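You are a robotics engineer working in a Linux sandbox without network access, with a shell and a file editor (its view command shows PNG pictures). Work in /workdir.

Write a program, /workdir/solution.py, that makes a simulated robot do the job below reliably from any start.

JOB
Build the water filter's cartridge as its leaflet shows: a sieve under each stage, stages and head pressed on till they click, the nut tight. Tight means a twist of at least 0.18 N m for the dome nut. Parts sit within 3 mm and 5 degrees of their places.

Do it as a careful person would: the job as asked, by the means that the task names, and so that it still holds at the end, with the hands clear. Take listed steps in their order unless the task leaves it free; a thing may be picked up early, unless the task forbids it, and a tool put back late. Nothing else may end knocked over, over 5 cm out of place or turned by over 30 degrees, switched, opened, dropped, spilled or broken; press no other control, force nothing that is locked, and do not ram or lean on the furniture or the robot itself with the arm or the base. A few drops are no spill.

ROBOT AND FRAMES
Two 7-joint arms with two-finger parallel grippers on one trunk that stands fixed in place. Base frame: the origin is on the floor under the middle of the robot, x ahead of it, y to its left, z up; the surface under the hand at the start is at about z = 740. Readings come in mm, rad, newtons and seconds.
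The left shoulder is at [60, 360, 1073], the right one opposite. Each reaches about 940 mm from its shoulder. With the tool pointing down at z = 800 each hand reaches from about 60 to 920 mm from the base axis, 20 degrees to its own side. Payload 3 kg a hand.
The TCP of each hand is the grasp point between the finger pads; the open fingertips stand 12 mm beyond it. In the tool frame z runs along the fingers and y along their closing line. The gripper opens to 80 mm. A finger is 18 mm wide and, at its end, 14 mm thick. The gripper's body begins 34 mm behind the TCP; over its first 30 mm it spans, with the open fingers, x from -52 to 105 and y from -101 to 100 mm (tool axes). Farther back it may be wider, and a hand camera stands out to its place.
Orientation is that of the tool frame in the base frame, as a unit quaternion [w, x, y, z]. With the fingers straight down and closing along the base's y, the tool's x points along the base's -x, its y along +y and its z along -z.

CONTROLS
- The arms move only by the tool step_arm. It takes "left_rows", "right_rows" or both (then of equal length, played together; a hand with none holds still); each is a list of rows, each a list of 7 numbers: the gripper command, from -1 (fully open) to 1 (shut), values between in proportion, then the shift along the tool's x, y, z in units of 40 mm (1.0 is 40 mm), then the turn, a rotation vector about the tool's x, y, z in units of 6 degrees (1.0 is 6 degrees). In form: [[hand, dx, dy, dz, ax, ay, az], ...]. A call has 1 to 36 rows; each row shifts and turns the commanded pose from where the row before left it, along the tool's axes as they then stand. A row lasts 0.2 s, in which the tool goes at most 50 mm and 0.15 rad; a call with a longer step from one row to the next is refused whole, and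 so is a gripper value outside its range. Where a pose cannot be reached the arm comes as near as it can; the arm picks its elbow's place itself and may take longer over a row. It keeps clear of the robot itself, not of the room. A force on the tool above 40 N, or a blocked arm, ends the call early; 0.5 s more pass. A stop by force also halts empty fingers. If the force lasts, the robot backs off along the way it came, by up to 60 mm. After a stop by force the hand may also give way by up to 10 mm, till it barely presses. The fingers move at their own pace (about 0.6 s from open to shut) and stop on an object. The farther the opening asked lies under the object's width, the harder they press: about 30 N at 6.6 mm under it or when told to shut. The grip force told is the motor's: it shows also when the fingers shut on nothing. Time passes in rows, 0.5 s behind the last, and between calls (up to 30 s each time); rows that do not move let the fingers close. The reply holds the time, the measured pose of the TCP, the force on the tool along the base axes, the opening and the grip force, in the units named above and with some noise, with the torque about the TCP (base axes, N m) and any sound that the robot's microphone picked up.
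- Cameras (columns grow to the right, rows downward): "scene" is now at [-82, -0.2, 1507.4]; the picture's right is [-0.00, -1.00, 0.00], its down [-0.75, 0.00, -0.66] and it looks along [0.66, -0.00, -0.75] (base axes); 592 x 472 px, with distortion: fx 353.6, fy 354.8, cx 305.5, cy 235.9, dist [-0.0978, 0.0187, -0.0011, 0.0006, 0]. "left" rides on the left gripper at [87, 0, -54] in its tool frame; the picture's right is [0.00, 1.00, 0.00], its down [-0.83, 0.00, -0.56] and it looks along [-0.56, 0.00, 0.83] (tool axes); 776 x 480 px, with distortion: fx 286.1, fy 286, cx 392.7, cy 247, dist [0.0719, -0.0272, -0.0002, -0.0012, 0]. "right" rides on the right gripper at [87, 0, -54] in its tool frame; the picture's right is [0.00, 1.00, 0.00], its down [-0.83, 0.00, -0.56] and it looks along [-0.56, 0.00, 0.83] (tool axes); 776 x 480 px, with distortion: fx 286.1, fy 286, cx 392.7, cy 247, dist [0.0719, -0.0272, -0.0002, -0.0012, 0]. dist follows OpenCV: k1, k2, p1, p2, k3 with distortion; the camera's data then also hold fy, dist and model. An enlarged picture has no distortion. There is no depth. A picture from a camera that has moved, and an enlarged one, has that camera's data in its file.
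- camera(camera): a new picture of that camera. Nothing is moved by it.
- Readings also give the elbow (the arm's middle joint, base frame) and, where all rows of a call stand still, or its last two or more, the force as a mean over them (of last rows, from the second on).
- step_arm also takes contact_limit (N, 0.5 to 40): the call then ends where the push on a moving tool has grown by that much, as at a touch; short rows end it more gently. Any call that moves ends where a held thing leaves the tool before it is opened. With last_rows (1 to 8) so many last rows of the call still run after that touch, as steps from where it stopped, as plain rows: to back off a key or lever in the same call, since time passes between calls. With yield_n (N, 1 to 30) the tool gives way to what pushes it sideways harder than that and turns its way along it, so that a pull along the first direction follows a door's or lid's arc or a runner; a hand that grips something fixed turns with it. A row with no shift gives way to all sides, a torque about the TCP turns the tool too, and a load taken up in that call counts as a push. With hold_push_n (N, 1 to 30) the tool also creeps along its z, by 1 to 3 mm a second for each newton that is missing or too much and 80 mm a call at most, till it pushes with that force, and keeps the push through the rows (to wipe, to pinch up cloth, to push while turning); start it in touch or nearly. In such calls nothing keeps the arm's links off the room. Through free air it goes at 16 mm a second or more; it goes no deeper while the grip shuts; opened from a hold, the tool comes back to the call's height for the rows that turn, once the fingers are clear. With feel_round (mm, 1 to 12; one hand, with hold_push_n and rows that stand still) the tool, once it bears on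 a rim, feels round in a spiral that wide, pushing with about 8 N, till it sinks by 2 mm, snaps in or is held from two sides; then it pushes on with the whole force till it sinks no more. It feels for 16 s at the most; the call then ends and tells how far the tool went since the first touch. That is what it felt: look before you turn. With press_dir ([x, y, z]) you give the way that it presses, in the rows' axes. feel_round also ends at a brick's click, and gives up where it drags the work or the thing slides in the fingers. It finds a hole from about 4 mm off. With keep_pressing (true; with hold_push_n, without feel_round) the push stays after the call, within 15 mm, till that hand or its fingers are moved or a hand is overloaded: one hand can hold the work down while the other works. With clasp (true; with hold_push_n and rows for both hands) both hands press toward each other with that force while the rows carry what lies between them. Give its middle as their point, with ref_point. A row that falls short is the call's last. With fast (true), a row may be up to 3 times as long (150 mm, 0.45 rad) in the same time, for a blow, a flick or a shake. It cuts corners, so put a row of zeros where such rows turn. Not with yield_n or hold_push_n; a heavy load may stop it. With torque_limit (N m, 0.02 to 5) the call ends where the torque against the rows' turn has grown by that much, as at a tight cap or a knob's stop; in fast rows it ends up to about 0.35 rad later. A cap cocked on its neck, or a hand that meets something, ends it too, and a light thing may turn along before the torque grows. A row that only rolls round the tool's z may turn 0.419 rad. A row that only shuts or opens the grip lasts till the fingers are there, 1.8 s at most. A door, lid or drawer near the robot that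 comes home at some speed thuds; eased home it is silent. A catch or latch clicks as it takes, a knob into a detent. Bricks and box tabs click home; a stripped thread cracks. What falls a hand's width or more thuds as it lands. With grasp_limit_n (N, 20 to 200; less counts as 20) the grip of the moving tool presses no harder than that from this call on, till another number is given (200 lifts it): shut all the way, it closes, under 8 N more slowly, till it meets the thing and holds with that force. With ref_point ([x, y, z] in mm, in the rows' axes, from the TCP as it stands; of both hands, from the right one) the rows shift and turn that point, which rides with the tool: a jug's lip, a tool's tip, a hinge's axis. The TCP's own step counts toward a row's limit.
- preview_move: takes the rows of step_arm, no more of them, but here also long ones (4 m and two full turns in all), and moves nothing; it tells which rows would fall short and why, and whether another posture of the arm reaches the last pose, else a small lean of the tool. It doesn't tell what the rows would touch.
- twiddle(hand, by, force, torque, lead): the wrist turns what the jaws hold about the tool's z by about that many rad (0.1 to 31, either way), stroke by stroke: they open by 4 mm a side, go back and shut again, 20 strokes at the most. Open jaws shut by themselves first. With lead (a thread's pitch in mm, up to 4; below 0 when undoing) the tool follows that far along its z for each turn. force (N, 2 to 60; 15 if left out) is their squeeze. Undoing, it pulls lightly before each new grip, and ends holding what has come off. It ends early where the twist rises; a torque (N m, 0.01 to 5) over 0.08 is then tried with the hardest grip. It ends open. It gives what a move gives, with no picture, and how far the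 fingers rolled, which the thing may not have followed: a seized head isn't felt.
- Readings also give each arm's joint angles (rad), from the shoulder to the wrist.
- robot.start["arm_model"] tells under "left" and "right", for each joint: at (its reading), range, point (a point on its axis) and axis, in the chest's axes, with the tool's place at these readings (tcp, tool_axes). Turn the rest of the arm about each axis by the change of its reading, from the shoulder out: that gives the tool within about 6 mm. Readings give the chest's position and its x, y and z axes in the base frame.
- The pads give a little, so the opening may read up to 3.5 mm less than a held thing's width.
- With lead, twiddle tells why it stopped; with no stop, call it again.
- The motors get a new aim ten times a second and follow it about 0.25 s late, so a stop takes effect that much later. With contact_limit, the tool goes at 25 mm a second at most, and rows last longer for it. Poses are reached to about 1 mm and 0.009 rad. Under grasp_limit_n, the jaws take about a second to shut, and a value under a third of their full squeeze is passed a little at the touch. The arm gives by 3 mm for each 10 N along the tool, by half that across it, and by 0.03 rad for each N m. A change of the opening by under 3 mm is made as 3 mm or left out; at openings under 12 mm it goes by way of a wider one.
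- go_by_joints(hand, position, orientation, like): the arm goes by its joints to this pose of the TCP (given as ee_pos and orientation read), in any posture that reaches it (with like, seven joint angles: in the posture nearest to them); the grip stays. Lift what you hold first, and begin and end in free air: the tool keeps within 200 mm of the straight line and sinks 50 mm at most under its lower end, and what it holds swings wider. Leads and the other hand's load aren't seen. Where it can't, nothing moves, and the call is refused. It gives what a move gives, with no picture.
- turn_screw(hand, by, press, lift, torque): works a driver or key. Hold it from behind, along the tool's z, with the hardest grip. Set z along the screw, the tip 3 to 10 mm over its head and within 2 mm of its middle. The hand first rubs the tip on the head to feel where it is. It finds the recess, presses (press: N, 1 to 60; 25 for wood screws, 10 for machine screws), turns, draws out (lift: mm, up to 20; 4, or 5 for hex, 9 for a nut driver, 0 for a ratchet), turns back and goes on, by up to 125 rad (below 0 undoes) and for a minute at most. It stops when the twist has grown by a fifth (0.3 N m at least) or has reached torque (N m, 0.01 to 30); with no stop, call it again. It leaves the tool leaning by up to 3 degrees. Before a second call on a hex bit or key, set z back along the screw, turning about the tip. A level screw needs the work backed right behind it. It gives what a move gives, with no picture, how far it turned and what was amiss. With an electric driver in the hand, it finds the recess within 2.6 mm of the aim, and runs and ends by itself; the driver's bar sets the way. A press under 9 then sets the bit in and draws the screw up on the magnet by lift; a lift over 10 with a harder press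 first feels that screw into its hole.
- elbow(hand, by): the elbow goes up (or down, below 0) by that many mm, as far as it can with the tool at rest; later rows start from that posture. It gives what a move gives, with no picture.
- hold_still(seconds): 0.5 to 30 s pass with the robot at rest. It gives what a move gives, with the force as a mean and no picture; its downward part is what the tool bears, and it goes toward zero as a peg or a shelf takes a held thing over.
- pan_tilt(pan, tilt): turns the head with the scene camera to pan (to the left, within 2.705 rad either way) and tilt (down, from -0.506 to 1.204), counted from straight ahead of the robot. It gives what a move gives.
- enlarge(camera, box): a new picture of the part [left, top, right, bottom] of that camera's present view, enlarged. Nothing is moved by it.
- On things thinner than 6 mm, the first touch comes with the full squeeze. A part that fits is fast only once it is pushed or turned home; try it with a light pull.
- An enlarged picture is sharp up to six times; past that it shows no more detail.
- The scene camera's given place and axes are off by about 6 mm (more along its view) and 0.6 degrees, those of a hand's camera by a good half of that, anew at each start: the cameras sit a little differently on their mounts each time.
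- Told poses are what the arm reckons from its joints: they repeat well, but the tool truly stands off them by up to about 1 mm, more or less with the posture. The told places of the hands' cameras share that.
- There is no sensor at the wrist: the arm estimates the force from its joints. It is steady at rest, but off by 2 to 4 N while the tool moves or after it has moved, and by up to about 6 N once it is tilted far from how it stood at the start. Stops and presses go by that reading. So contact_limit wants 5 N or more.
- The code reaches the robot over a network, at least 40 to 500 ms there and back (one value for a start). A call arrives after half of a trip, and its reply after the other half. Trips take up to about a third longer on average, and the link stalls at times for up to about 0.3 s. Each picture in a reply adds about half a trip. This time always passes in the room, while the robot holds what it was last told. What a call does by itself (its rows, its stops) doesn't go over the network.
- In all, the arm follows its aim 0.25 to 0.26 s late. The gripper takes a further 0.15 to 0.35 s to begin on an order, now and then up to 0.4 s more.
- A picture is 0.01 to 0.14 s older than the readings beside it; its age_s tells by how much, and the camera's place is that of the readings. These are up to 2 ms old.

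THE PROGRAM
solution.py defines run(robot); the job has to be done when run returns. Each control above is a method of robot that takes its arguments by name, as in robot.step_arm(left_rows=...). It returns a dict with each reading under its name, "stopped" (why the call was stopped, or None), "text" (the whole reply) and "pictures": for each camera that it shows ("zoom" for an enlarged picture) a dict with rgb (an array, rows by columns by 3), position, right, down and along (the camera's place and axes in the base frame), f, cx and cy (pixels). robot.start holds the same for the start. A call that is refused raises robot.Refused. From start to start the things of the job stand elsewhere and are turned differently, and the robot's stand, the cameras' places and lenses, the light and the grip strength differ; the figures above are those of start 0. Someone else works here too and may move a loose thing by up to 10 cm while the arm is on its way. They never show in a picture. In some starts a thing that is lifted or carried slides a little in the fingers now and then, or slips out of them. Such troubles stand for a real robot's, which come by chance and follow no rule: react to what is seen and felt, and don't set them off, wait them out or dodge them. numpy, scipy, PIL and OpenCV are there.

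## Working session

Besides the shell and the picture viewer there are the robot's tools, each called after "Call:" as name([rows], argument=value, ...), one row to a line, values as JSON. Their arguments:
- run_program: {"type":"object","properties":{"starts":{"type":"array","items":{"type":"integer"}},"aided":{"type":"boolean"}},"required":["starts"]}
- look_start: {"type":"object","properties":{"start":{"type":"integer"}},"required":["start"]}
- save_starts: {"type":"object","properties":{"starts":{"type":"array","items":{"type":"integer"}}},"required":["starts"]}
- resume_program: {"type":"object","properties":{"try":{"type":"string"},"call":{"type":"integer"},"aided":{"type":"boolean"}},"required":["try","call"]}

Start 0 reads:
time: 0.0
left_ee_pos: [516.4, 317.4, 1053.9]
left_orientation: [0.0, 0.0, 1.0, 0.0]
left_ft_force: [0.0, 0.0, 0.0]
left_moment: [0.0, 0.0, 0.0]
left_grip_width: 79.9
left_grasp_force: 0.0
left_joint angles: [0.009, -0.246, 0.082, 2.389, 0.023, 0.998, 0.075]
left_elbow: [63.1, 352.9, 1400.1]
right_ee_pos: [565.6, -103.3, 1102.5]
right_orientation: [0.0, 0.0, 1.0, 0.0]
right_ft_force: [0.0, 0.0, 0.0]
right_moment: [0.0, 0.0, 0.0]
right_grip_width: 79.9
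right_grasp_force: 0.0
right_joint angles: [0.4, 0.037, 0.072, 1.943, -0.003, 1.164, 0.471]
right_elbow: [144.1, -318.2, 1386.3]
chest position: [-0.1, -0.0, 1073.0]
chest axes: [[1.0, -0.0001, 0.0], [0.0001, 1.0, 0.0], [0.0, 0.0, 1.0]]
head pan, tilt: [-0.003, 0.852]
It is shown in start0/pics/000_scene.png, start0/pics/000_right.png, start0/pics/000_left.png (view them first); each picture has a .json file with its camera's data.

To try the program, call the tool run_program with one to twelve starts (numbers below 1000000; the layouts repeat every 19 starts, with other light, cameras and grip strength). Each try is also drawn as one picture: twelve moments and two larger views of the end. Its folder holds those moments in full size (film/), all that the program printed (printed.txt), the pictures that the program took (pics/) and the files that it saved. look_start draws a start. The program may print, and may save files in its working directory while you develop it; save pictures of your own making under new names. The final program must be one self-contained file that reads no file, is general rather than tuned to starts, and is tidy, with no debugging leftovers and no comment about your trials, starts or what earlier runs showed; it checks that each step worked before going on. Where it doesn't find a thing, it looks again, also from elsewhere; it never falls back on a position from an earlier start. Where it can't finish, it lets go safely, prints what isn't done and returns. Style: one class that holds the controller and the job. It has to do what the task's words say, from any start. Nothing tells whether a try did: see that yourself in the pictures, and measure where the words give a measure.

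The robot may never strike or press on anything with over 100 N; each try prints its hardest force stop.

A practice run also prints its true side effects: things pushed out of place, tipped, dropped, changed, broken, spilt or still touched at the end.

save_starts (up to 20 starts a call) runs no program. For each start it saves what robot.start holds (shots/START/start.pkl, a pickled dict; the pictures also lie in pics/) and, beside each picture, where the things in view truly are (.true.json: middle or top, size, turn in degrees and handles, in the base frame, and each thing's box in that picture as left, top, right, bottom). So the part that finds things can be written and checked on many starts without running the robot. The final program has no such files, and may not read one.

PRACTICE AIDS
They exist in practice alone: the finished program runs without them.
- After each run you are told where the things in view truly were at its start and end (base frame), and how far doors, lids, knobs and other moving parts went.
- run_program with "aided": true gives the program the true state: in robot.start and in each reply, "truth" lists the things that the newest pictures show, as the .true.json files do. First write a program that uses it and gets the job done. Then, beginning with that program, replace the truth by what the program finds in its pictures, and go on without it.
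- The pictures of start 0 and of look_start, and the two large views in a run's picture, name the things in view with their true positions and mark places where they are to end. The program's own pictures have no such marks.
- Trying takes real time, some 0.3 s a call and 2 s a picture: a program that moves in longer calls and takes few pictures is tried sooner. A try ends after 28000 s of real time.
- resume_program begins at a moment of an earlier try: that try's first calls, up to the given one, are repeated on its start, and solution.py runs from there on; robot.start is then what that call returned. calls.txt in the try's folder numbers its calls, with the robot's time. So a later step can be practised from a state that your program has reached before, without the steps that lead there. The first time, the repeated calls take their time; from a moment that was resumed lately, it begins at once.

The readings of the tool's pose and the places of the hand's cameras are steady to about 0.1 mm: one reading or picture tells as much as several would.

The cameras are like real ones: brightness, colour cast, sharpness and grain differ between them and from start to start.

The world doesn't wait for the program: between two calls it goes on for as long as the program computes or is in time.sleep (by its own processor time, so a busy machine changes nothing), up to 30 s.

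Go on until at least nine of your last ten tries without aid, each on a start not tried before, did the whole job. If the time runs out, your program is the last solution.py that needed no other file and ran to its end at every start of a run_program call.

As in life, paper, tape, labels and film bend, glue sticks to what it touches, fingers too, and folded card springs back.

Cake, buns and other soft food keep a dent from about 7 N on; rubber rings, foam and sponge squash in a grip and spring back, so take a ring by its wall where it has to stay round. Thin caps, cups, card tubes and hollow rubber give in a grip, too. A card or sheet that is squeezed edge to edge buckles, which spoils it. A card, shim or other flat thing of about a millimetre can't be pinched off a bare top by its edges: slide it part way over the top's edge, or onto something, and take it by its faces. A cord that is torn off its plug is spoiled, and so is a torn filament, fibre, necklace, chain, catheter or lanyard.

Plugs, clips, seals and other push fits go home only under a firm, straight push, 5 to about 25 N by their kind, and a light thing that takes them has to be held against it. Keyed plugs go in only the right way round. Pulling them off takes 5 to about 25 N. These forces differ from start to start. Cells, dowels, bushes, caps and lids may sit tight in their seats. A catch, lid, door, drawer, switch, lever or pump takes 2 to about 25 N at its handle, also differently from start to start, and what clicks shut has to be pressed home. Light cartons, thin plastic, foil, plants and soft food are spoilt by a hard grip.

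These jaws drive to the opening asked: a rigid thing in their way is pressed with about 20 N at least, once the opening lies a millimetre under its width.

```bash
cd /workdir; ls -laR . | head -50; cat start0/pics/*.json; nproc; free -g; python3 -c "import cv2, scipy, numpy; print(cv2.__version__, scipy.__version__, numpy.__version__)"; pip list 2>/dev/null
```

```text
.:
total 16
drwxr-xr-x  4 agent agent 4096 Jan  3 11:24 .
drwxr-xr-x 22 root  root  4096 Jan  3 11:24 ..
drwxr-xr-x  2 agent agent 4096 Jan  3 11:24 pics
drwxr-xr-x  3 agent agent 4096 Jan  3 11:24 start0

./pics:
total 8
drwxr-xr-x 2 agent agent 4096 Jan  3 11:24 .
drwxr-xr-x 4 agent agent 4096 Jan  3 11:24 ..

./start0:
total 12
drwxr-xr-x 3 agent agent 4096 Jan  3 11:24 .
drwxr-xr-x 4 agent agent 4096 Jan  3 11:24 ..
drwxr-xr-x 2 agent agent 4096 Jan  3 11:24 pics

./start0/pics:
total 1564
drwxr-xr-x 2 agent agent   4096 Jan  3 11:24 .
drwxr-xr-x 3 agent agent   4096 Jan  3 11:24 ..
-rw-r--r-- 1 agent agent    273 Jan  1  1970 000_left.json
-rw-r--r-- 1 agent agent 527774 Jan  1  1970 000_left.png
-rw-r--r-- 1 agent agent    273 Jan  1  1970 000_right.json
-rw-r--r-- 1 agent agent 589648 Jan  1  1970 000_right.png
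-rw-r--r-- 1 agent agent    270 Jan  1  1970 000_scene.json
-rw-r--r-- 1 agent agent 459752 Jan  1  1970 000_scene.png
{"position": [429.3, 316.5, 1108.0], "right": [-0.0013, 1.0, 0.0017], "down": [0.8268, 0.0001, 0.5625], "along": [0.5625, 0.0022, -0.8268], "f": 286.1, "cx": 392.7, "cy": 247.0, "fy": 286.0, "dist": [0.0719, -0.0272, -0.0002, -0.0012, 0], "model": "radial", "age_s": 0.042}{"position": [478.7, -103.8, 1155.1], "right": [-0.0009, 1.0, 0.001], "down": [0.8265, 0.0001, 0.5629], "along": [0.5629, 0.0013, -0.8265], "f": 286.1, "cx": 392.7, "cy": 247.0, "fy": 286.0, "dist": [0.0719, -0.0272, -0.0002, -0.0012, 0], "model": "radial", "age_s": 0.023}{"position": [-82.0, -0.2, 1507.4], "right": [-0.0028, -1.0, 0.0], "down": [-0.752, 0.0021, -0.6592], "along": [0.6592, -0.0018, -0.752], "f": 353.6, "cx": 305.5, "cy": 235.9, "fy": 354.8, "dist": [-0.0978, 0.0187, -0.0011, 0.0006, 0], "model": "radial", "age_s": 0.031}2
               total        used        free      shared  buff/cache   available
Mem:               3           0           3           0           0           3
Swap:              0           0           0
4.12.0 1.16.1 2.3.5
```

View /workdir/start0/pics/000_scene.png

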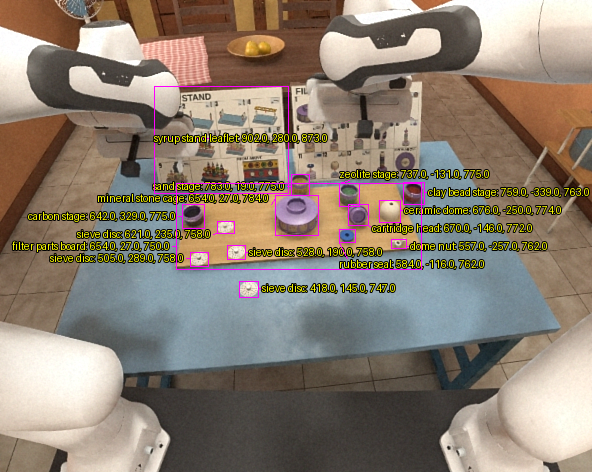

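View /workdir/start0/pics/000_right.png

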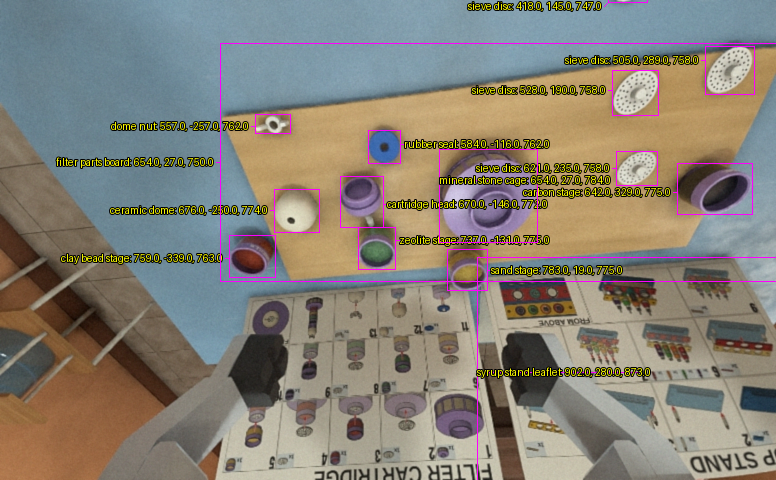

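View /workdir/start0/pics/000_left.png

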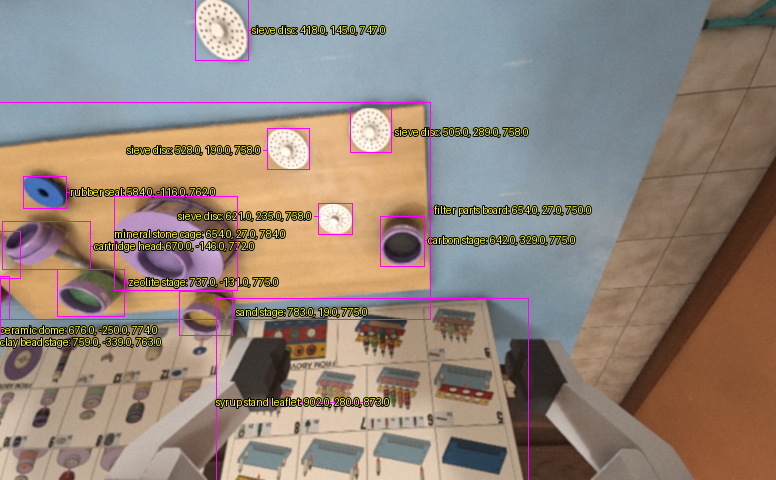

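Call:
save_starts(starts=[0,1,2,3,4,5,6,7,8,9,10,11,12,13,14,15,16,17,18])

```text
shots/0: start.pkl, pics/000_scene.true.json, pics/000_right.true.json, pics/000_left.true.json
shots/1: start.pkl, pics/000_scene.true.json, pics/000_right.true.json, pics/000_left.true.json
shots/2: start.pkl, pics/000_scene.true.json, pics/000_right.true.json, pics/000_left.true.json
shots/3: start.pkl, pics/000_scene.true.json, pics/000_right.true.json, pics/000_left.true.json
shots/4: start.pkl, pics/000_scene.true.json, pics/000_right.true.json, pics/000_left.true.json
shots/5: start.pkl, pics/000_scene.true.json, pics/000_right.true.json, pics/000_left.true.json
shots/6: start.pkl, pics/000_scene.true.json, pics/000_right.true.json, pics/000_left.true.json
shots/7: start.pkl, pics/000_scene.true.json, pics/000_right.true.json, pics/000_left.true.json
shots/8: start.pkl, pics/000_scene.true.json, pics/000_right.true.json, pics/000_left.true.json
shots/9: start.pkl, pics/000_scene.true.json, pics/000_right.true.json, pics/000_left.true.json
shots/10: start.pkl, pics/000_scene.true.json, pics/000_right.true.json, pics/000_left.true.json
shots/11: start.pkl, pics/000_scene.true.json, pics/000_right.true.json, pics/000_left.true.json
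shots/12: start.pkl, pics/000_scene.true.json, pics/000_right.true.json, pics/000_left.true.json
shots/13: start.pkl, pics/000_scene.true.json, pics/000_right.true.json, pics/000_left.true.json
shots/14: start.pkl, pics/000_scene.true.json, pics/000_right.true.json, pics/000_left.true.json
shots/15: start.pkl, pics/000_scene.true.json, pics/000_right.true.json, pics/000_left.true.json
shots/16: start.pkl, pics/000_scene.true.json, pics/000_right.true.json, pics/000_left.true.json
shots/17: start.pkl, pics/000_scene.true.json, pics/000_right.true.json, pics/000_left.true.json
shots/18: start.pkl, pics/000_scene.true.json, pics/000_right.true.json, pics/000_left.true.json
```

```bash
cd /workdir; ls -R shots | head -40; cat shots/0/pics/*.true.json
```

```text
shots:
0
1
10
11
12
13
14
15
16
17
18
2
3
4
5
6
7
8
9

shots/0:
pics
start.pkl

shots/0/pics:
000_left.json
000_left.png
000_left.true.json
000_right.json
000_right.png
000_right.true.json
000_scene.json
000_scene.png
000_scene.true.json

shots/1:
pics
start.pkl

{"time_s": 0.0, "things": [{"name": "sieve disc", "centre": [528.0, 190.0, 758.0], "size": [48.0, 48.0, 13.0], "yaw": 51.0, "tilt": 0, "foot_top_z": [752.0, 765.0], "box": [267, 128, 309, 169]}, {"name": "sieve disc", "centre": [621.0, 235.0, 758.0], "size": [48.0, 48.0, 13.0], "yaw": -84.0, "tilt": 0, "foot_top_z": [752.0, 765.0], "box": [318, 203, 352, 234]}, {"name": "sieve disc", "centre": [418.0, 145.0, 747.0], "size": [48.0, 48.0, 13.0], "yaw": -149.0, "tilt": 0, "foot_top_z": [740.0, 753.0], "box": [195, -1, 248, 60]}, {"name": "sieve disc", "centre": [505.0, 289.0, 758.0], "size": [48.0, 48.0, 13.0], "yaw": 154.0, "tilt": 0, "foot_top_z": [752.0, 765.0], "box": [350, 107, 391, 152]}, {"name": "rubber seal", "centre": [584.0, -116.0, 762.0], "size":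 [42.0, 42.0, 5.0], "yaw": -84.0, "tilt": 0, "foot_top_z": [760.0, 765.0], "box": [23, 176, 66, 208]}, {"name": "ceramic dome", "centre": [676.0, -250.0, 774.0], "size": [58.0, 55.0, 45.0], "yaw": -112.0, "tilt": 0, "foot_top_z": [752.0, 797.0], "box": [-24, 231, 20, 278]}, {"name": "clay bead stage", "centre": [759.0, -339.0, 763.0], "size": [58.0, 58.0, 46.0], "yaw": -152.0, "tilt": 0, "foot_top_z": [740.0, 786.0], "box": [-24, 276, 9, 319]}, {"name": "sand stage", "centre": [783.0, 19.0, 775.0], "size": [58.0, 58.0, 46.0], "yaw": 25.0, "tilt": 0, "foot_top_z": [752.0, 798.0], "box": [179, 291, 232, 335]}, {"name": "zeolite stage", "centre": [737.0, -131.0, 775.0], "size": [58.0, 58.0, 46.0], "yaw": 155.0, "tilt": 0, "foot_top_z": [752.0, 798.0], "box": [57, 269, 124, 316]}, {"name": "carbon stage", "centre": [642.0, 329.0, 775.0], "size": [58.0, 58.0, 46.0], "yaw": -109.0, "tilt": 0, "foot_top_z": [752.0, 798.0], "box": [380, 216, 424, 266]}, {"name": "cartridge head", "centre": [670.0, -146.0, 772.0], "size": [58.0, 58.0, 83.0], "yaw": 9.0, "tilt": 113, "foot_top_z": [729.0, 815.0], "box": [2, 221, 90, 269]}, {"name": "dome nut", "centre": [557.0, -257.0, 762.0], "size": [42.0, 20.0, 21.0], "yaw": 100.0, "tilt": 0, "foot_top_z": [752.0, 773.0]}, {"name": "mineral stone cage", "centre": [654.0, 27.0, 784.0], "size": [124.0, 124.0, 65.0], "yaw": -84.0, "tilt": 0, "foot_top_z": [752.0, 817.0], "box": [114, 196, 237, 290]}, {"name": "filter parts board", "centre": [654.0, 27.0, 750.0], "size": [680.0, 280.0, 20.0], "yaw": -84.0, "tilt": 0, "foot_top_z": [740.0, 760.0], "box": [-23, 102, 430, 319]}, {"name": "syrup stand leaflet", "centre": [902.0, 280.0, 873.0], "size": [420.0, 193.0, 265.0], "yaw": -84.0, "tilt": 0, "foot_top_z": [740.0, 1005.0], "box": [216, 298, 528,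 506]}]}{"time_s": 0.0, "things": [{"name": "sieve disc", "centre": [528.0, 190.0, 758.0], "size": [48.0, 48.0, 13.0], "yaw": 51.0, "tilt": 0, "foot_top_z": [752.0, 765.0], "box": [612, 70, 658, 115]}, {"name": "sieve disc", "centre": [621.0, 235.0, 758.0], "size": [48.0, 48.0, 13.0], "yaw": -84.0, "tilt": 0, "foot_top_z": [752.0, 765.0], "box": [616, 151, 657, 185]}, {"name": "sieve disc", "centre": [418.0, 145.0, 747.0], "size": [48.0, 48.0, 13.0], "yaw": -149.0, "tilt": 0, "foot_top_z": [740.0, 753.0], "box": [608, -13, 647, 2]}, {"name": "sieve disc", "centre": [505.0, 289.0, 758.0], "size": [48.0, 48.0, 13.0], "yaw": 154.0, "tilt": 0, "foot_top_z": [752.0, 765.0], "box": [705, 46, 754, 94]}, {"name": "rubber seal", "centre": [584.0, -116.0, 762.0], "size": [42.0, 42.0, 5.0], "yaw": -84.0, "tilt": 0, "foot_top_z": [760.0, 765.0], "box": [368, 130, 400, 163]}, {"name": "ceramic dome", "centre": [676.0, -250.0, 774.0], "size": [58.0, 55.0, 45.0], "yaw": -112.0, "tilt": 0, "foot_top_z": [752.0, 797.0], "box": [274, 189, 319, 232]}, {"name": "clay bead stage", "centre": [759.0, -339.0, 763.0], "size": [58.0, 58.0, 46.0], "yaw": -152.0, "tilt": 0, "foot_top_z": [740.0, 786.0], "box": [229, 235, 275, 277]}, {"name": "sand stage", "centre": [783.0, 19.0, 775.0], "size": [58.0, 58.0, 46.0], "yaw": 25.0, "tilt": 0, "foot_top_z": [752.0, 798.0], "box": [447, 249, 487, 290]}, {"name": "zeolite stage", "centre": [737.0, -131.0, 775.0], "size": [58.0, 58.0, 46.0], "yaw": 155.0, "tilt": 0, "foot_top_z": [752.0, 798.0], "box": [358, 227, 395, 269]}, {"name": "carbon stage", "centre": [642.0, 329.0, 775.0], "size": [58.0, 58.0, 46.0], "yaw": -109.0, "tilt": 0, "foot_top_z": [752.0, 798.0], "box": [677, 163, 752, 214]}, {"name": "cartridge head", "centre": [670.0, -146.0, 772.0], "size":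 [58.0, 58.0, 83.0], "yaw": 9.0, "tilt": 113, "foot_top_z": [729.0, 815.0], "box": [340, 176, 383, 227]}, {"name": "dome nut", "centre": [557.0, -257.0, 762.0], "size": [42.0, 20.0, 21.0], "yaw": 100.0, "tilt": 0, "foot_top_z": [752.0, 773.0], "box": [255, 114, 290, 133]}, {"name": "mineral stone cage", "centre": [654.0, 27.0, 784.0], "size": [124.0, 124.0, 65.0], "yaw": -84.0, "tilt": 0, "foot_top_z": [752.0, 817.0], "box": [439, 149, 537, 242]}, {"name": "filter parts board", "centre": [654.0, 27.0, 750.0], "size": [680.0, 280.0, 20.0], "yaw": -84.0, "tilt": 0, "foot_top_z": [740.0, 760.0], "box": [220, 43, 792, 281]}, {"name": "syrup stand leaflet", "centre": [902.0, 280.0, 873.0], "size": [420.0, 193.0, 265.0], "yaw": -84.0, "tilt": 0, "foot_top_z": [740.0, 1005.0], "box": [477, 257, 806, 485]}]}{"time_s": 0.0, "things": [{"name": "sieve disc", "centre": [528.0, 190.0, 758.0], "size": [48.0, 48.0, 13.0], "yaw": 51.0, "tilt": 0, "foot_top_z": [752.0, 765.0], "box": [227, 245, 245, 259]}, {"name": "sieve disc", "centre": [621.0, 235.0, 758.0], "size": [48.0, 48.0, 13.0], "yaw": -84.0, "tilt": 0, "foot_top_z": [752.0, 765.0], "box": [217, 221, 234, 233]}, {"name": "sieve disc", "centre": [418.0, 145.0, 747.0], "size": [48.0, 48.0, 13.0], "yaw": -149.0, "tilt": 0, "foot_top_z": [740.0, 753.0], "box": [239, 281, 258, 297]}, {"name": "sieve disc", "centre": [505.0, 289.0, 758.0], "size": [48.0, 48.0, 13.0], "yaw": 154.0, "tilt": 0, "foot_top_z": [752.0, 765.0], "box": [190, 252, 208, 266]}, {"name": "rubber seal", "centre": [584.0, -116.0, 762.0], "size": [42.0, 42.0, 5.0], "yaw": -84.0, "tilt": 0, "foot_top_z": [760.0, 765.0], "box": [339, 229, 355, 242]}, {"name": "ceramic dome", "centre": [676.0, -250.0, 774.0], "size": [58.0, 55.0, 45.0], "yaw": -112.0, "tilt": 0, "foot_top_z":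 [752.0, 797.0], "box": [379, 200, 400, 222]}, {"name": "clay bead stage", "centre": [759.0, -339.0, 763.0], "size": [58.0, 58.0, 46.0], "yaw": -152.0, "tilt": 0, "foot_top_z": [740.0, 786.0], "box": [403, 182, 424, 204]}, {"name": "sand stage", "centre": [783.0, 19.0, 775.0], "size": [58.0, 58.0, 46.0], "yaw": 25.0, "tilt": 0, "foot_top_z": [752.0, 798.0], "box": [291, 174, 309, 195]}, {"name": "zeolite stage", "centre": [737.0, -131.0, 775.0], "size": [58.0, 58.0, 46.0], "yaw": 155.0, "tilt": 0, "foot_top_z": [752.0, 798.0], "box": [339, 183, 359, 206]}, {"name": "carbon stage", "centre": [642.0, 329.0, 775.0], "size": [58.0, 58.0, 46.0], "yaw": -109.0, "tilt": 0, "foot_top_z": [752.0, 798.0], "box": [182, 204, 204, 228]}, {"name": "cartridge head", "centre": [670.0, -146.0, 772.0], "size": [58.0, 58.0, 83.0], "yaw": 9.0, "tilt": 113, "foot_top_z": [729.0, 815.0], "box": [348, 204, 368, 225]}, {"name": "dome nut", "centre": [557.0, -257.0, 762.0], "size": [42.0, 20.0, 21.0], "yaw": 100.0, "tilt": 0, "foot_top_z": [752.0, 773.0], "box": [391, 239, 406, 248]}, {"name": "mineral stone cage", "centre": [654.0, 27.0, 784.0], "size": [124.0, 124.0, 65.0], "yaw": -84.0, "tilt": 0, "foot_top_z": [752.0, 817.0], "box": [275, 195, 318, 235]}, {"name": "filter parts board", "centre": [654.0, 27.0, 750.0], "size": [680.0, 280.0, 20.0], "yaw": -84.0, "tilt": 0, "foot_top_z": [740.0, 760.0], "box": [176, 183, 421, 269]}, {"name": "syrup stand leaflet", "centre": [902.0, 280.0, 873.0], "size": [420.0, 193.0, 265.0], "yaw": -84.0, "tilt": 0, "foot_top_z": [740.0, 1005.0], "box": [154, 86, 288, 193]}]}
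```

```bash
cd /workdir; mkdir -p tools view; cat > tools/mont.py <<'E'
import sys
from PIL import Image
def mont(files, out, cols, scale=1.0):
    ims=[Image.open(f).convert('RGB') for f in files]
    w=max(i.width for i in ims); h=max(i.height for i in ims)
    w=int(w*scale);h=int(h*scale)
    rows=(len(ims)+cols-1)//cols
    M=Image.new('RGB',(w*cols,h*rows))
    for k,i in enumerate(ims):
        i=i.resize((int(i.width*scale),int(i.height*scale)),Image.LANCZOS)
        M.paste(i,((k%cols)*w,(k//cols)*h))
    M.save(out)
if __name__=='__main__':
    mont(sys.argv[4:],sys.argv[1],int(sys.argv[2]),float(sys.argv[3]))
E
python3 tools/mont.py view/m1.png 3 1 shots/{1,2,3,4,5,6,7,8,9}/pics/000_scene.png
python3 tools/mont.py view/m2.png 3 1 shots/{10,11,12,13,14,15,16,17,18}/pics/000_scene.png
python3 - <<'E'
import json,pickle
for s in range(19):
    T={}
    for c in ['scene','left','right']:
        for t in json.load(open(f'shots/{s}/pics/000_{c}.true.json'))['things']:
            T[(t['name'],tuple(t['centre']))]=t
    d=pickle.load(open(f'shots/{s}/start.pkl','rb'))
    print('==',s,d['left_ee_pos'],d['right_ee_pos'],d['chest position'] if 'chest position' in d else '')
    print('; '.join(f"{t['name'].replace(' stage','').replace('cartridge ','').replace('mineral stone ','').replace('filter parts ','')} {[int(v) for v in t['centre']]}"+(f" y{t['yaw']:.0f}" if t['name'] in('cartridge head','filter parts board') or 'leaf' in t['name'] else '')+(f" t{t['tilt']}" if t['tilt'] else '') for k,t in sorted(T.items())))
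print(d.keys()); print(d['arm_model']); print(d['text'])
E
```

```text
== 0 [516.4, 317.4, 1053.9] [565.6, -103.3, 1102.5] [-0.1, -0.0, 1073.0]
carbon [642, 329, 775]; head [670, -146, 772] y9 t113; ceramic dome [676, -250, 774]; clay bead [759, -339, 763]; dome nut [557, -257, 762]; board [654, 27, 750] y-84; cage [654, 27, 784]; rubber seal [584, -116, 762]; sand [783, 19, 775]; sieve disc [418, 145, 747]; sieve disc [505, 289, 758]; sieve disc [528, 190, 758]; sieve disc [621, 235, 758]; syrup stand leaflet [902, 280, 873] y-84; zeolite [737, -131, 775]
== 1 [502.6, 202.8, 1095.2] [624.3, -242.5, 1024.8] [-0.1, -0.0, 1072.9]
carbon [743, 196, 775]; head [652, -210, 793] y-95; ceramic dome [743, -238, 774]; clay bead [668, -459, 763]; dome nut [747, -454, 750]; filter leaflet [921, -333, 873] y-94; board [663, -85, 750] y-95; cage [663, -85, 784]; rubber seal [567, -212, 762]; sand [785, -110, 775]; sieve disc [549, 99, 758]; sieve disc [617, 197, 758]; sieve disc [669, 40, 758]; sieve disc [671, 125, 758]; zeolite [766, -348, 775]
== 2 [633.4, 175.8, 1093.1] [483.1, -191.6, 1107.3] [-0.1, 0.0, 1072.9]
carbon [765, 130, 775]; head [685, -300, 793] y-87; ceramic dome [682, -444, 774]; clay bead [802, -231, 775]; dome nut [856, -528, 748] t124; board [678, -175, 750] y-87; cage [678, -175, 784]; rubber seal [601, -315, 762]; sand [762, -40, 775]; sieve disc [498, -37, 747]; sieve disc [579, -25, 758]; sieve disc [638, 159, 758]; sieve disc [680, -9, 758]; syrup stand leaflet [938, 66, 873] y-87; zeolite [818, -405, 775]
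== 3 [608.3, 262.8, 1100.9] [492.7, -189.4, 1087.6] [-0.1, 0.0, 1072.8]
carbon [733, 155, 775]; head [482, -165, 760] y6 t112; ceramic dome [646, -188, 774]; clay bead [728, -334, 763]; dome nut [744, -155, 762]; board [651, 38, 750] y-87; cage [651, 38, 784]; rubber seal [572, -101, 762]; sand [776, -79, 775]; sieve disc [500, 190, 757] t31; sieve disc [599, 335, 758]; sieve disc [640, 162, 758]; sieve disc [643, 238, 758]; syrup stand leaflet [915, 275, 873] y-87; zeolite [632, -279, 775]
== 4 [575.0, 201.5, 1013.9] [521.6, -247.8, 1083.1] [-0.0, -0.0, 1073.0]
carbon [735, 139, 775]; head [389, -287, 760] y76 t113; ceramic dome [728, -444, 762]; clay bead [591, -352, 775]; dome nut [456, -288, 748] t124; board [646, -64, 750] y-94; cage [646, -64, 784]; rubber seal [550, -192, 762]; sand [779, -34, 775]; sieve disc [397, 16, 747]; sieve disc [543, 201, 758]; sieve disc [650, 61, 758]; sieve disc [652, 146, 758]; syrup stand leaflet [936, 139, 873] y-94; zeolite [723, -198, 775]
== 5 [454.6, 281.3, 1039.3] [480.7, -67.8, 1040.6] [0.0, -0.1, 1073.0]
carbon [690, 288, 775]; head [607, -116, 793] y-91; ceramic dome [604, -359, 768] t13; clay bead [494, -264, 775]; dome nut [673, -366, 750]; board [609, 9, 750] y-91; cage [609, 9, 784]; rubber seal [522, -124, 762]; sand [529, 252, 775]; sieve disc [366, 139, 747]; sieve disc [516, 161, 758]; sieve disc [610, 197, 758]; sieve disc [626, 374, 747]; zeolite [737, -145, 775]
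== 6 [534.0, 211.4, 1027.4] [600.2, -256.5, 1013.1] [-0.2, -0.1, 1073.1]
carbon [738, 274, 775]; head [631, -163, 793] y-92; ceramic dome [760, -131, 774]; clay bead [743, -317, 775]; dome nut [491, -306, 762]; filter leaflet [900, -274, 873] y-92; board [635, -38, 750] y-92; cage [635, -38, 784]; rubber seal [545, -170, 762]; sand [736, 75, 775]; sieve disc [507, 143, 758]; sieve disc [531, 238, 758]; sieve disc [634, 172, 758]; sieve disc [635, 87, 758]; syrup stand leaflet [918, 176, 873] y-92; zeolite [645, -260, 775]
== 7 [559.9, 273.5, 1099.5] [524.0, -171.1, 1054.9] [0.0, -0.0, 1073.0]
carbon [732, 246, 775]; head [663, -165, 793] y-85; ceramic dome [659, -399, 770] t19; clay bead [810, -310, 775]; dome nut [717, -257, 762]; board [651, -41, 750] y-85; cage [651, -41, 784]; rubber seal [579, -183, 762]; sand [762, 133, 775]; sieve disc [430, -194, 747]; sieve disc [524, 148, 758]; sieve disc [622, 167, 758]; sieve disc [700, 359, 747]; syrup stand leaflet [903, 208, 873] y-85; zeolite [774, -103, 775]
== 8 [488.1, 333.2, 1021.3] [577.9, -111.7, 1062.4] [-0.1, 0.2, 1073.0]
carbon [737, 401, 775]; head [681, -62, 793] y-86; ceramic dome [576, -206, 774]; clay bead [779, -234, 775]; dome nut [816, -136, 762]; filter leaflet [956, -132, 873] y-86; board [673, 63, 750] y-86; cage [673, 63, 784]; rubber seal [596, -77, 762]; sand [612, 329, 775]; sieve disc [465, 169, 747]; sieve disc [585, 228, 758]; sieve disc [606, 438, 747]; sieve disc [659, 206, 758]; zeolite [790, 3, 775]
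== 9 [551.6, 123.8, 1038.7] [568.6, -352.3, 1094.1] [-0.2, -0.1, 1073.1]
carbon [760, -24, 775]; head [683, -257, 793] y-95; ceramic dome [564, -356, 774]; clay bead [766, -510, 763]; dome nut [767, -345, 762]; board [694, -133, 750] y-95; cage [694, -133, 784]; rubber seal [598, -260, 762]; sand [812, -137, 775]; sieve disc [416, -8, 747]; sieve disc [592, 37, 758]; sieve disc [714, 187, 758]; sieve disc [726, 70, 758]; zeolite [783, -260, 775]
== 10 [489.8, 263.3, 1020.6] [631.9, -158.9, 1092.4] [-0.1, -0.0, 1072.9]
carbon [595, 350, 775]; head [632, -111, 793] y-90; ceramic dome [497, -219, 774]; clay bead [588, -224, 775]; dome nut [601, -366, 748] t124; filter leaflet [910, -233, 873] y-89; board [632, 14, 750] y-90; cage [632, 14, 784]; rubber seal [547, -121, 762]; sand [463, 293, 763]; sieve disc [542, 169, 758]; sieve disc [623, 224, 758]; sieve disc [627, 139, 758]; sieve disc [748, 128, 758]; zeolite [748, -62, 775]
== 11 [541.1, 276.4, 1095.1] [561.0, -241.1, 1059.0] [-0.0, 0.1, 1073.1]
carbon [691, 263, 775]; head [673, -189, 793] y-88; ceramic dome [785, 2, 774]; clay bead [515, -283, 769] t18; dome nut [782, -417, 753] t17; board [667, -64, 750] y-88; cage [667, -64, 784]; rubber seal [588, -202, 762]; sand [804, -99, 775]; sieve disc [495, 138, 747]; sieve disc [570, 160, 758]; sieve disc [657, 61, 758]; sieve disc [671, 132, 758]; zeolite [665, -383, 775]
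== 12 [501.8, 219.1, 1031.8] [616.1, -175.2, 1071.6] [-0.0, -0.1, 1073.1]
carbon [774, 269, 769] t17; head [665, -211, 793] y-96; ceramic dome [630, -317, 774]; clay bead [524, -300, 775]; dome nut [641, -401, 762]; filter leaflet [927, -338, 873] y-96; board [677, -87, 750] y-96; cage [677, -87, 784]; rubber seal [579, -213, 762]; sand [767, 30, 775]; sieve disc [528, 76, 747]; sieve disc [603, 76, 758]; sieve disc [679, 239, 758]; sieve disc [684, 38, 758]; zeolite [789, -221, 775]
== 13 [498.7, 236.2, 1010.0] [629.4, -121.8, 1086.6] [-0.0, -0.0, 1073.1]
carbon [779, 339, 775]; head [469, -116, 760] y-175 t113; ceramic dome [807, -126, 774]; clay bead [699, -357, 769] t17; dome nut [620, -276, 762]; filter leaflet [936, -241, 873] y-96; board [686, 10, 750] y-96; cage [686, 10, 784]; rubber seal [588, -116, 762]; sand [668, 401, 768] t90; sieve disc [571, 313, 757] t29; sieve disc [628, 167, 758]; sieve disc [694, 134, 758]; sieve disc [697, 220, 758]; zeolite [806, -2, 775]
== 14 [533.5, 370.7, 1078.4] [567.1, -98.8, 1080.5] [0.1, -0.1, 1073.1]
carbon [717, 398, 769] t90; head [463, -133, 765] y40 t102; ceramic dome [595, -304, 774]; clay bead [701, -305, 775]; dome nut [678, -112, 762]; filter leaflet [897, -216, 873] y-93; board [628, 10, 750] y-91; cage [628, 10, 784]; rubber seal [540, -123, 762]; sand [730, 136, 775]; sieve disc [378, 72, 747]; sieve disc [502, 259, 758]; sieve disc [623, 220, 758]; sieve disc [626, 135, 758]; zeolite [740, -193, 775]
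== 15 [595.3, 275.5, 1097.4] [649.5, -200.8, 1023.2] [0.2, 0.1, 1072.9]
carbon [778, 256, 775]; head [697, -141, 793] y-83; ceramic dome [704, -349, 774]; clay bead [833, -374, 763]; dome nut [773, -303, 762]; filter leaflet [971, -239, 873] y-85; board [682, -17, 750] y-83; cage [682, -17, 784]; rubber seal [614, -162, 762]; sand [781, 122, 775]; sieve disc [491, 137, 747]; sieve disc [574, 126, 758]; sieve disc [646, 190, 758]; sieve disc [658, 368, 747]; syrup stand leaflet [926, 239, 873] y-83; zeolite [630, -256, 775]
== 16 [517.8, 311.5, 1081.2] [618.0, -206.2, 1085.6] [-0.1, 0.0, 1073.2]
carbon [705, 297, 770] t22; head [609, -184, 793] y-91; ceramic dome [434, -317, 762]; clay bead [671, -394, 775]; dome nut [681, -160, 762]; filter leaflet [888, -296, 873] y-91; board [611, -59, 750] y-91; cage [611, -59, 784]; rubber seal [524, -193, 762]; sand [717, 163, 775]; sieve disc [403, 92, 747]; sieve disc [501, 101, 758]; sieve disc [562, 235, 758]; sieve disc [605, 112, 758]; zeolite [705, -283, 775]
== 17 [481.7, 201.4, 1107.2] [605.2, -218.3, 1026.6] [-0.0, 0.0, 1073.1]
carbon [788, 128, 775]; head [480, 93, 760] y-178 t113; ceramic dome [721, -329, 774]; clay bead [821, -372, 775]; dome nut [887, -192, 749] t111; filter leaflet [1001, -249, 873] y-85; board [704, -47, 750] y-86; cage [704, -47, 784]; rubber seal [630, -188, 762]; sand [636, 305, 770] t24; sieve disc [527, 174, 753] t17; sieve disc [603, 101, 758]; sieve disc [679, 161, 758]; sieve disc [690, 77, 758]; zeolite [843, -266, 775]
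== 18 [482.8, 238.7, 1082.1] [584.4, -152.3, 1008.4] [-0.0, -0.1, 1073.2]
carbon [832, 325, 769] t90; head [675, -205, 772] y-14 t113; ceramic dome [580, -276, 774]; clay bead [764, -286, 775]; dome nut [644, -405, 750]; filter leaflet [936, -337, 873] y-97; board [685, -51, 750] y-96; cage [685, -51, 784]; rubber seal [586, -176, 762]; sand [789, 124, 775]; sieve disc [541, 219, 747]; sieve disc [612, 113, 758]; sieve disc [693, 74, 758]; sieve disc [698, 159, 758]; zeolite [760, -429, 768] t16
dict_keys(['stopped', 'text', 'time', 'left_ee_pos', 'left_orientation', 'left_ft_force', 'left_moment', 'left_grip_width', 'left_grasp_force', 'left_joint angles', 'left_elbow', 'right_ee_pos', 'right_orientation', 'right_ft_force', 'right_moment', 'right_grip_width', 'right_grasp_force', 'right_joint angles', 'right_elbow', 'chest position', 'chest axes', 'head pan, tilt', 'pictures', 'arm_model'])
{'left': {'at': [0.13509, -0.33598, 0.13474, 2.39791, 0.05027, 1.07792, 0.23946], 'range': [[-2.86234, 2.86234], [-1.72788, 1.72788], [-2.86234, 2.86234], [0.10472, 3.03687], [-2.86234, 2.86234], [-0.57596, 3.12414], [-3.64774, 2.07694]], 'point': [[60.0, 360.0, 0.0], [60.0, 360.0, 0.0], [-43.2, 374.0, 298.3], [31.7, 352.7, 325.3], [397.3, 259.5, 216.0], [397.3, 259.5, 216.0], [482.7, 238.7, 108.9]], 'axis': [[0.0, 0.0, -1.0], [0.1347, 0.9909, 0.0], [0.3267, -0.0444, -0.9441], [0.2592, 0.9648, 0.0443], [-0.8558, 0.2081, 0.4737], [0.2363, 0.9717, 0.0], [0.0005, -0.0001, 1.0]], 'slides': [False, False, False, False, False, False, False], 'tcp': [482.7, 238.7, 8.9], 'tool_axes': [[-1.0, -0.0009, 0.0005], [-0.0009, 1.0, 0.0001], [-0.0005, 0.0001, -1.0]]}, 'right': {'at': [0.28327, 0.11554, 0.09634, 2.09248, -0.01396, 0.93393, 0.38694], 'range': [[-2.86234, 2.86234], [-1.72788, 1.72788],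 [-2.86234, 2.86234], [0.10472, 3.03687], [-2.86234, 2.86234], [-0.57596, 3.12414], [-3.64774, 2.07694]], 'point': [[60.0, -360.0, 0.0], [60.0, -360.0, 0.0], [95.0, -349.8, 313.9], [171.1, -319.4, 304.4], [502.8, -185.4, 142.5], [502.8, -185.4, 142.5], [584.4, -152.1, 35.5]], 'axis': [[0.0, 0.0, 1.0], [-0.2794, 0.9602, 0.0], [0.1106, 0.0322, 0.9933], [-0.3699, 0.929, 0.0111], [0.7446, 0.3036, -0.5945], [-0.3776, 0.926, -0.0001], [0.0003, 0.0, -1.0]], 'slides': [False, False, False, False, False, False, False], 'tcp': [584.4, -152.1, -64.5], 'tool_axes': [[-1.0, -0.0003, -0.0003], [-0.0003, 1.0, 0.0], [0.0003, 0.0, -1.0]]}}
time: 0.0
left_ee_pos: [482.8, 238.7, 1082.1]
left_orientation: [0.0, -0.001, 1.0, 0.0]
left_ft_force: [0.0, 0.0, 0.0]
left_moment: [0.0, 0.0, 0.0]
left_grip_width: 79.9
left_grasp_force: 0.2
left_joint angles: [0.134, -0.337, 0.134, 2.398, 0.051, 1.079, 0.239]
left_elbow: [32.1, 353.2, 1398.0]
right_ee_pos: [584.4, -152.3, 1008.4]
right_orientation: [0.0, 0.0, 1.0, 0.0]
right_ft_force: [0.0, 0.0, 0.0]
right_moment: [0.0, 0.0, 0.0]
right_grip_width: 79.9
right_grasp_force: 0.0
right_joint angles: [0.283, 0.115, 0.096, 2.093, -0.014, 0.934, 0.387]
right_elbow: [171.0, -319.1, 1376.8]
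chest position: [-0.0, -0.1, 1073.2]
chest axes: [[1.0, 0.0001, 0.0], [-0.0001, 1.0, 0.0], [0.0, 0.0, 1.0]]
head pan, tilt: [-0.061, 0.806]
```

View /workdir/view/m1.png

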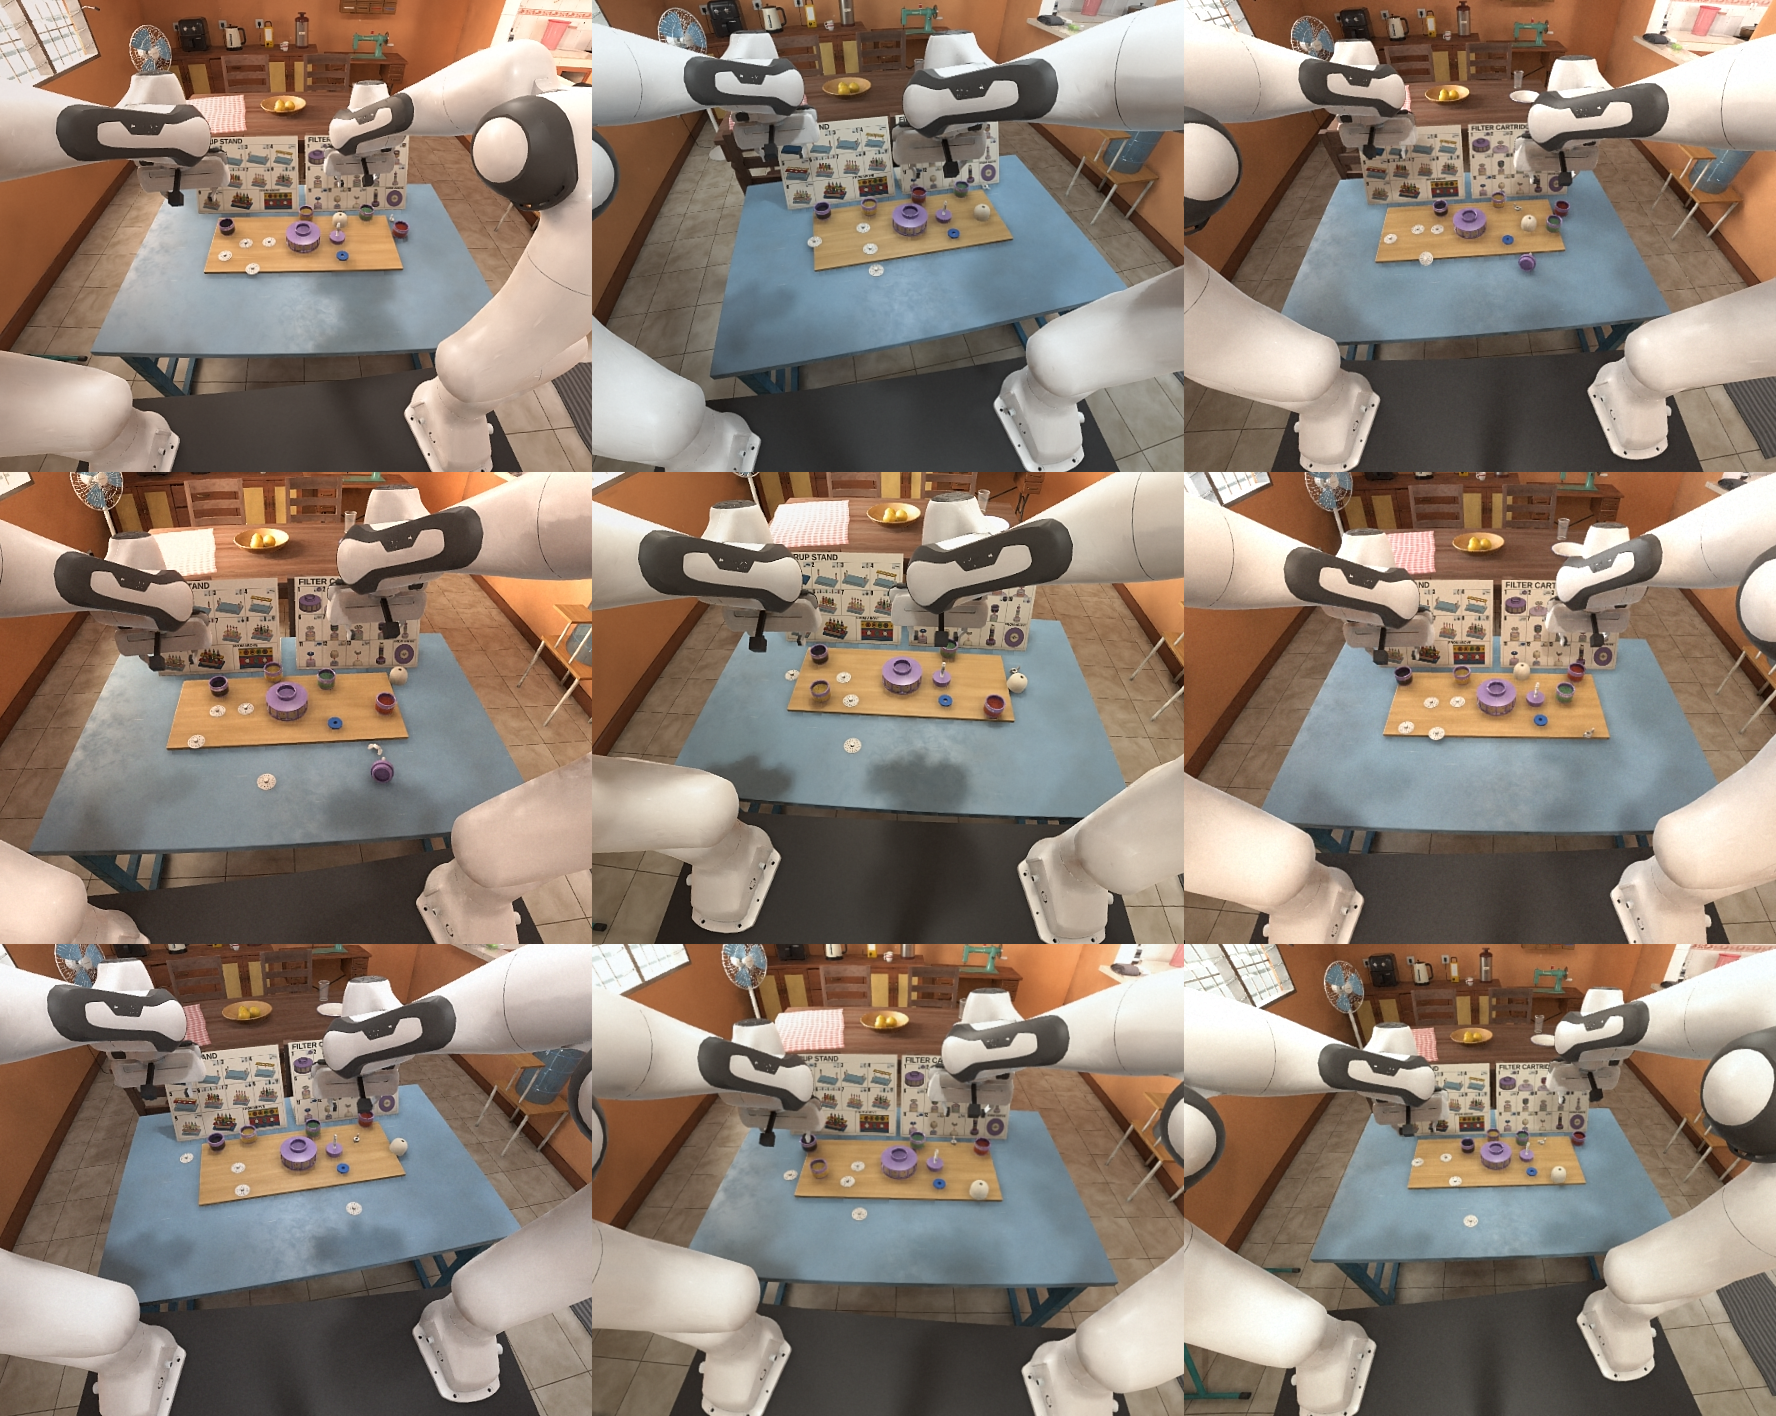

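```bash
cd /workdir; cat > tools/base.py <<'E'
import numpy as np, cv2, pickle
from scipy.spatial.transform import Rotation as Rot
DOWN=np.diag([-1.,1.,-1.])
def Rz(a): return Rot.from_euler('z',a,degrees=True).as_matrix()
def Ry(a): return Rot.from_euler('y',a,degrees=True).as_matrix()
def Rx(a): return Rot.from_euler('x',a,degrees=True).as_matrix()
class B:
    def __init__(s,robot):
        s.r=robot; s.last=robot.start; s.g={h:s.gv(robot.start[h+'_grip_width']) for h in('left','right')}
    def gv(s,w): return float(np.clip(1-w/40,-1,1))
    def call(s,name,**k):
        s.last=getattr(s.r,name)(**k); return s.last
    def pose(s,h):
        q=s.last[h+'_orientation']
        return np.array(s.last[h+'_ee_pos'],float),Rot.from_quat([q[1],q[2],q[3],q[0]]).as_matrix()
    def rows(s,h,p1,R1=None,step=40,astep=.12,g=None):
        p0,R0=s.pose(h)
        if R1 is None: R1=R0
        if g is not None: s.g[h]=s.gv(g)
        rv=Rot.from_matrix(R0.T@R1).as_rotvec(); d=np.array(p1,float)-p0
        n=max(1,int(np.ceil(max(np.linalg.norm(d)/step,np.linalg.norm(rv)/astep))))
        out=[];R=R0
        for i in range(n):
            out.append([s.g[h]]+list(R.T@d/n/40)+list(np.degrees(rv/n)/6))
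            R=R@Rot.from_rotvec(rv/n).as_matrix()
        return [[float(v) for v in r] for r in out]
    def move(s,h,p1,R1=None,step=40,g=None,**k):
        rows=s.rows(h,p1,R1,step,g=g)
        for i in range(0,len(rows),36):
            r=s.call('step_arm',**{h+'_rows':rows[i:i+36]},**k)
            if r['stopped']: break
        p,R=s.pose(h)
        print('move',h,np.round(p1,1),'->',p,'ang',None if R1 is None else round(np.degrees(Rot.from_matrix(R.T@R1).magnitude()),2),'F',r[h+'_ft_force'],'w',r[h+'_grip_width'],r['stopped'],'t',r['time'])
        return r
    def grip(s,h,w,**k):
        s.g[h]=s.gv(w)
        r=s.call('step_arm',**{h+'_rows':[[s.g[h],0,0,0,0,0,0]]},**k)
        print('grip',h,w,r[h+'_grip_width'],r[h+'_grasp_force'],r['stopped'])
        return r
def proj(pic,P):
    P=np.atleast_2d(np.array(P,float))-pic['position']
    x=P@np.array(pic['right']);y=P@np.array(pic['down']);z=P@np.array(pic['along'])
    x=x/z;y=y/z
    if 'dist' in pic:
        k1,k2,p1,p2,k3=pic['dist'];r2=x*x+y*y;f=1+k1*r2+k2*r2*r2+k3*r2**3
        x,y=x*f+2*p1*x*y+p2*(r2+2*x*x),y*f+p1*(r2+2*y*y)+2*p2*x*y
    return np.stack([pic['cx']+pic['f']*x,pic['cy']+pic.get('fy',pic['f'])*y],1)
E
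cat tools/base.py > solution.py; cat >> solution.py <<'E'
def run(robot):
    b=B(robot)
    r=b.move('right',[400,-550,1050],DOWN); print(r['text']); print({k:{kk:(vv if kk!='rgb' else vv.shape) for kk,vv in v.items()} for k,v in r['pictures'].items()})
    b.move('left',[400,550,1050],DOWN)
    r=b.call('camera',camera='scene'); pic=r['pictures']['scene']; print(r['text']); print(r.keys())
    T=[t for t in r['truth'] ] if isinstance(r['truth'],list) else r['truth']['things']
    for t in T:
        if t['name']=='filter leaflet':
            x0,y0,x1,y1=t['box']
            r=b.call('enlarge',camera='scene',box=[x0,y0,x1,y1]); print(r['text']); print({k:{kk:(vv if kk!='rgb' else vv.shape) for kk,vv in v.items()} for k,v in r['pictures'].items()})
            c=np.array(t['centre'])
    # hand camera towards the leaflet
    R=Ry(-10)@Rz(180)@DOWN
    R=Ry(-90)@DOWN
    print(R)
    r=b.move('right',[c[0]-330,c[1],1000],DOWN)
    r=b.move('right',[c[0]-200,c[1],1000],Ry(-20)@DOWN)
    r=b.call('camera',camera='right')
    pic=r['pictures']['right']
    for u0,v0 in [(200,100),(380,100),(200,220),(380,220)]:
        b.call('enlarge',camera='right',box=[u0,v0,u0+200,v0+140])
E
```

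```text
(no output)
```

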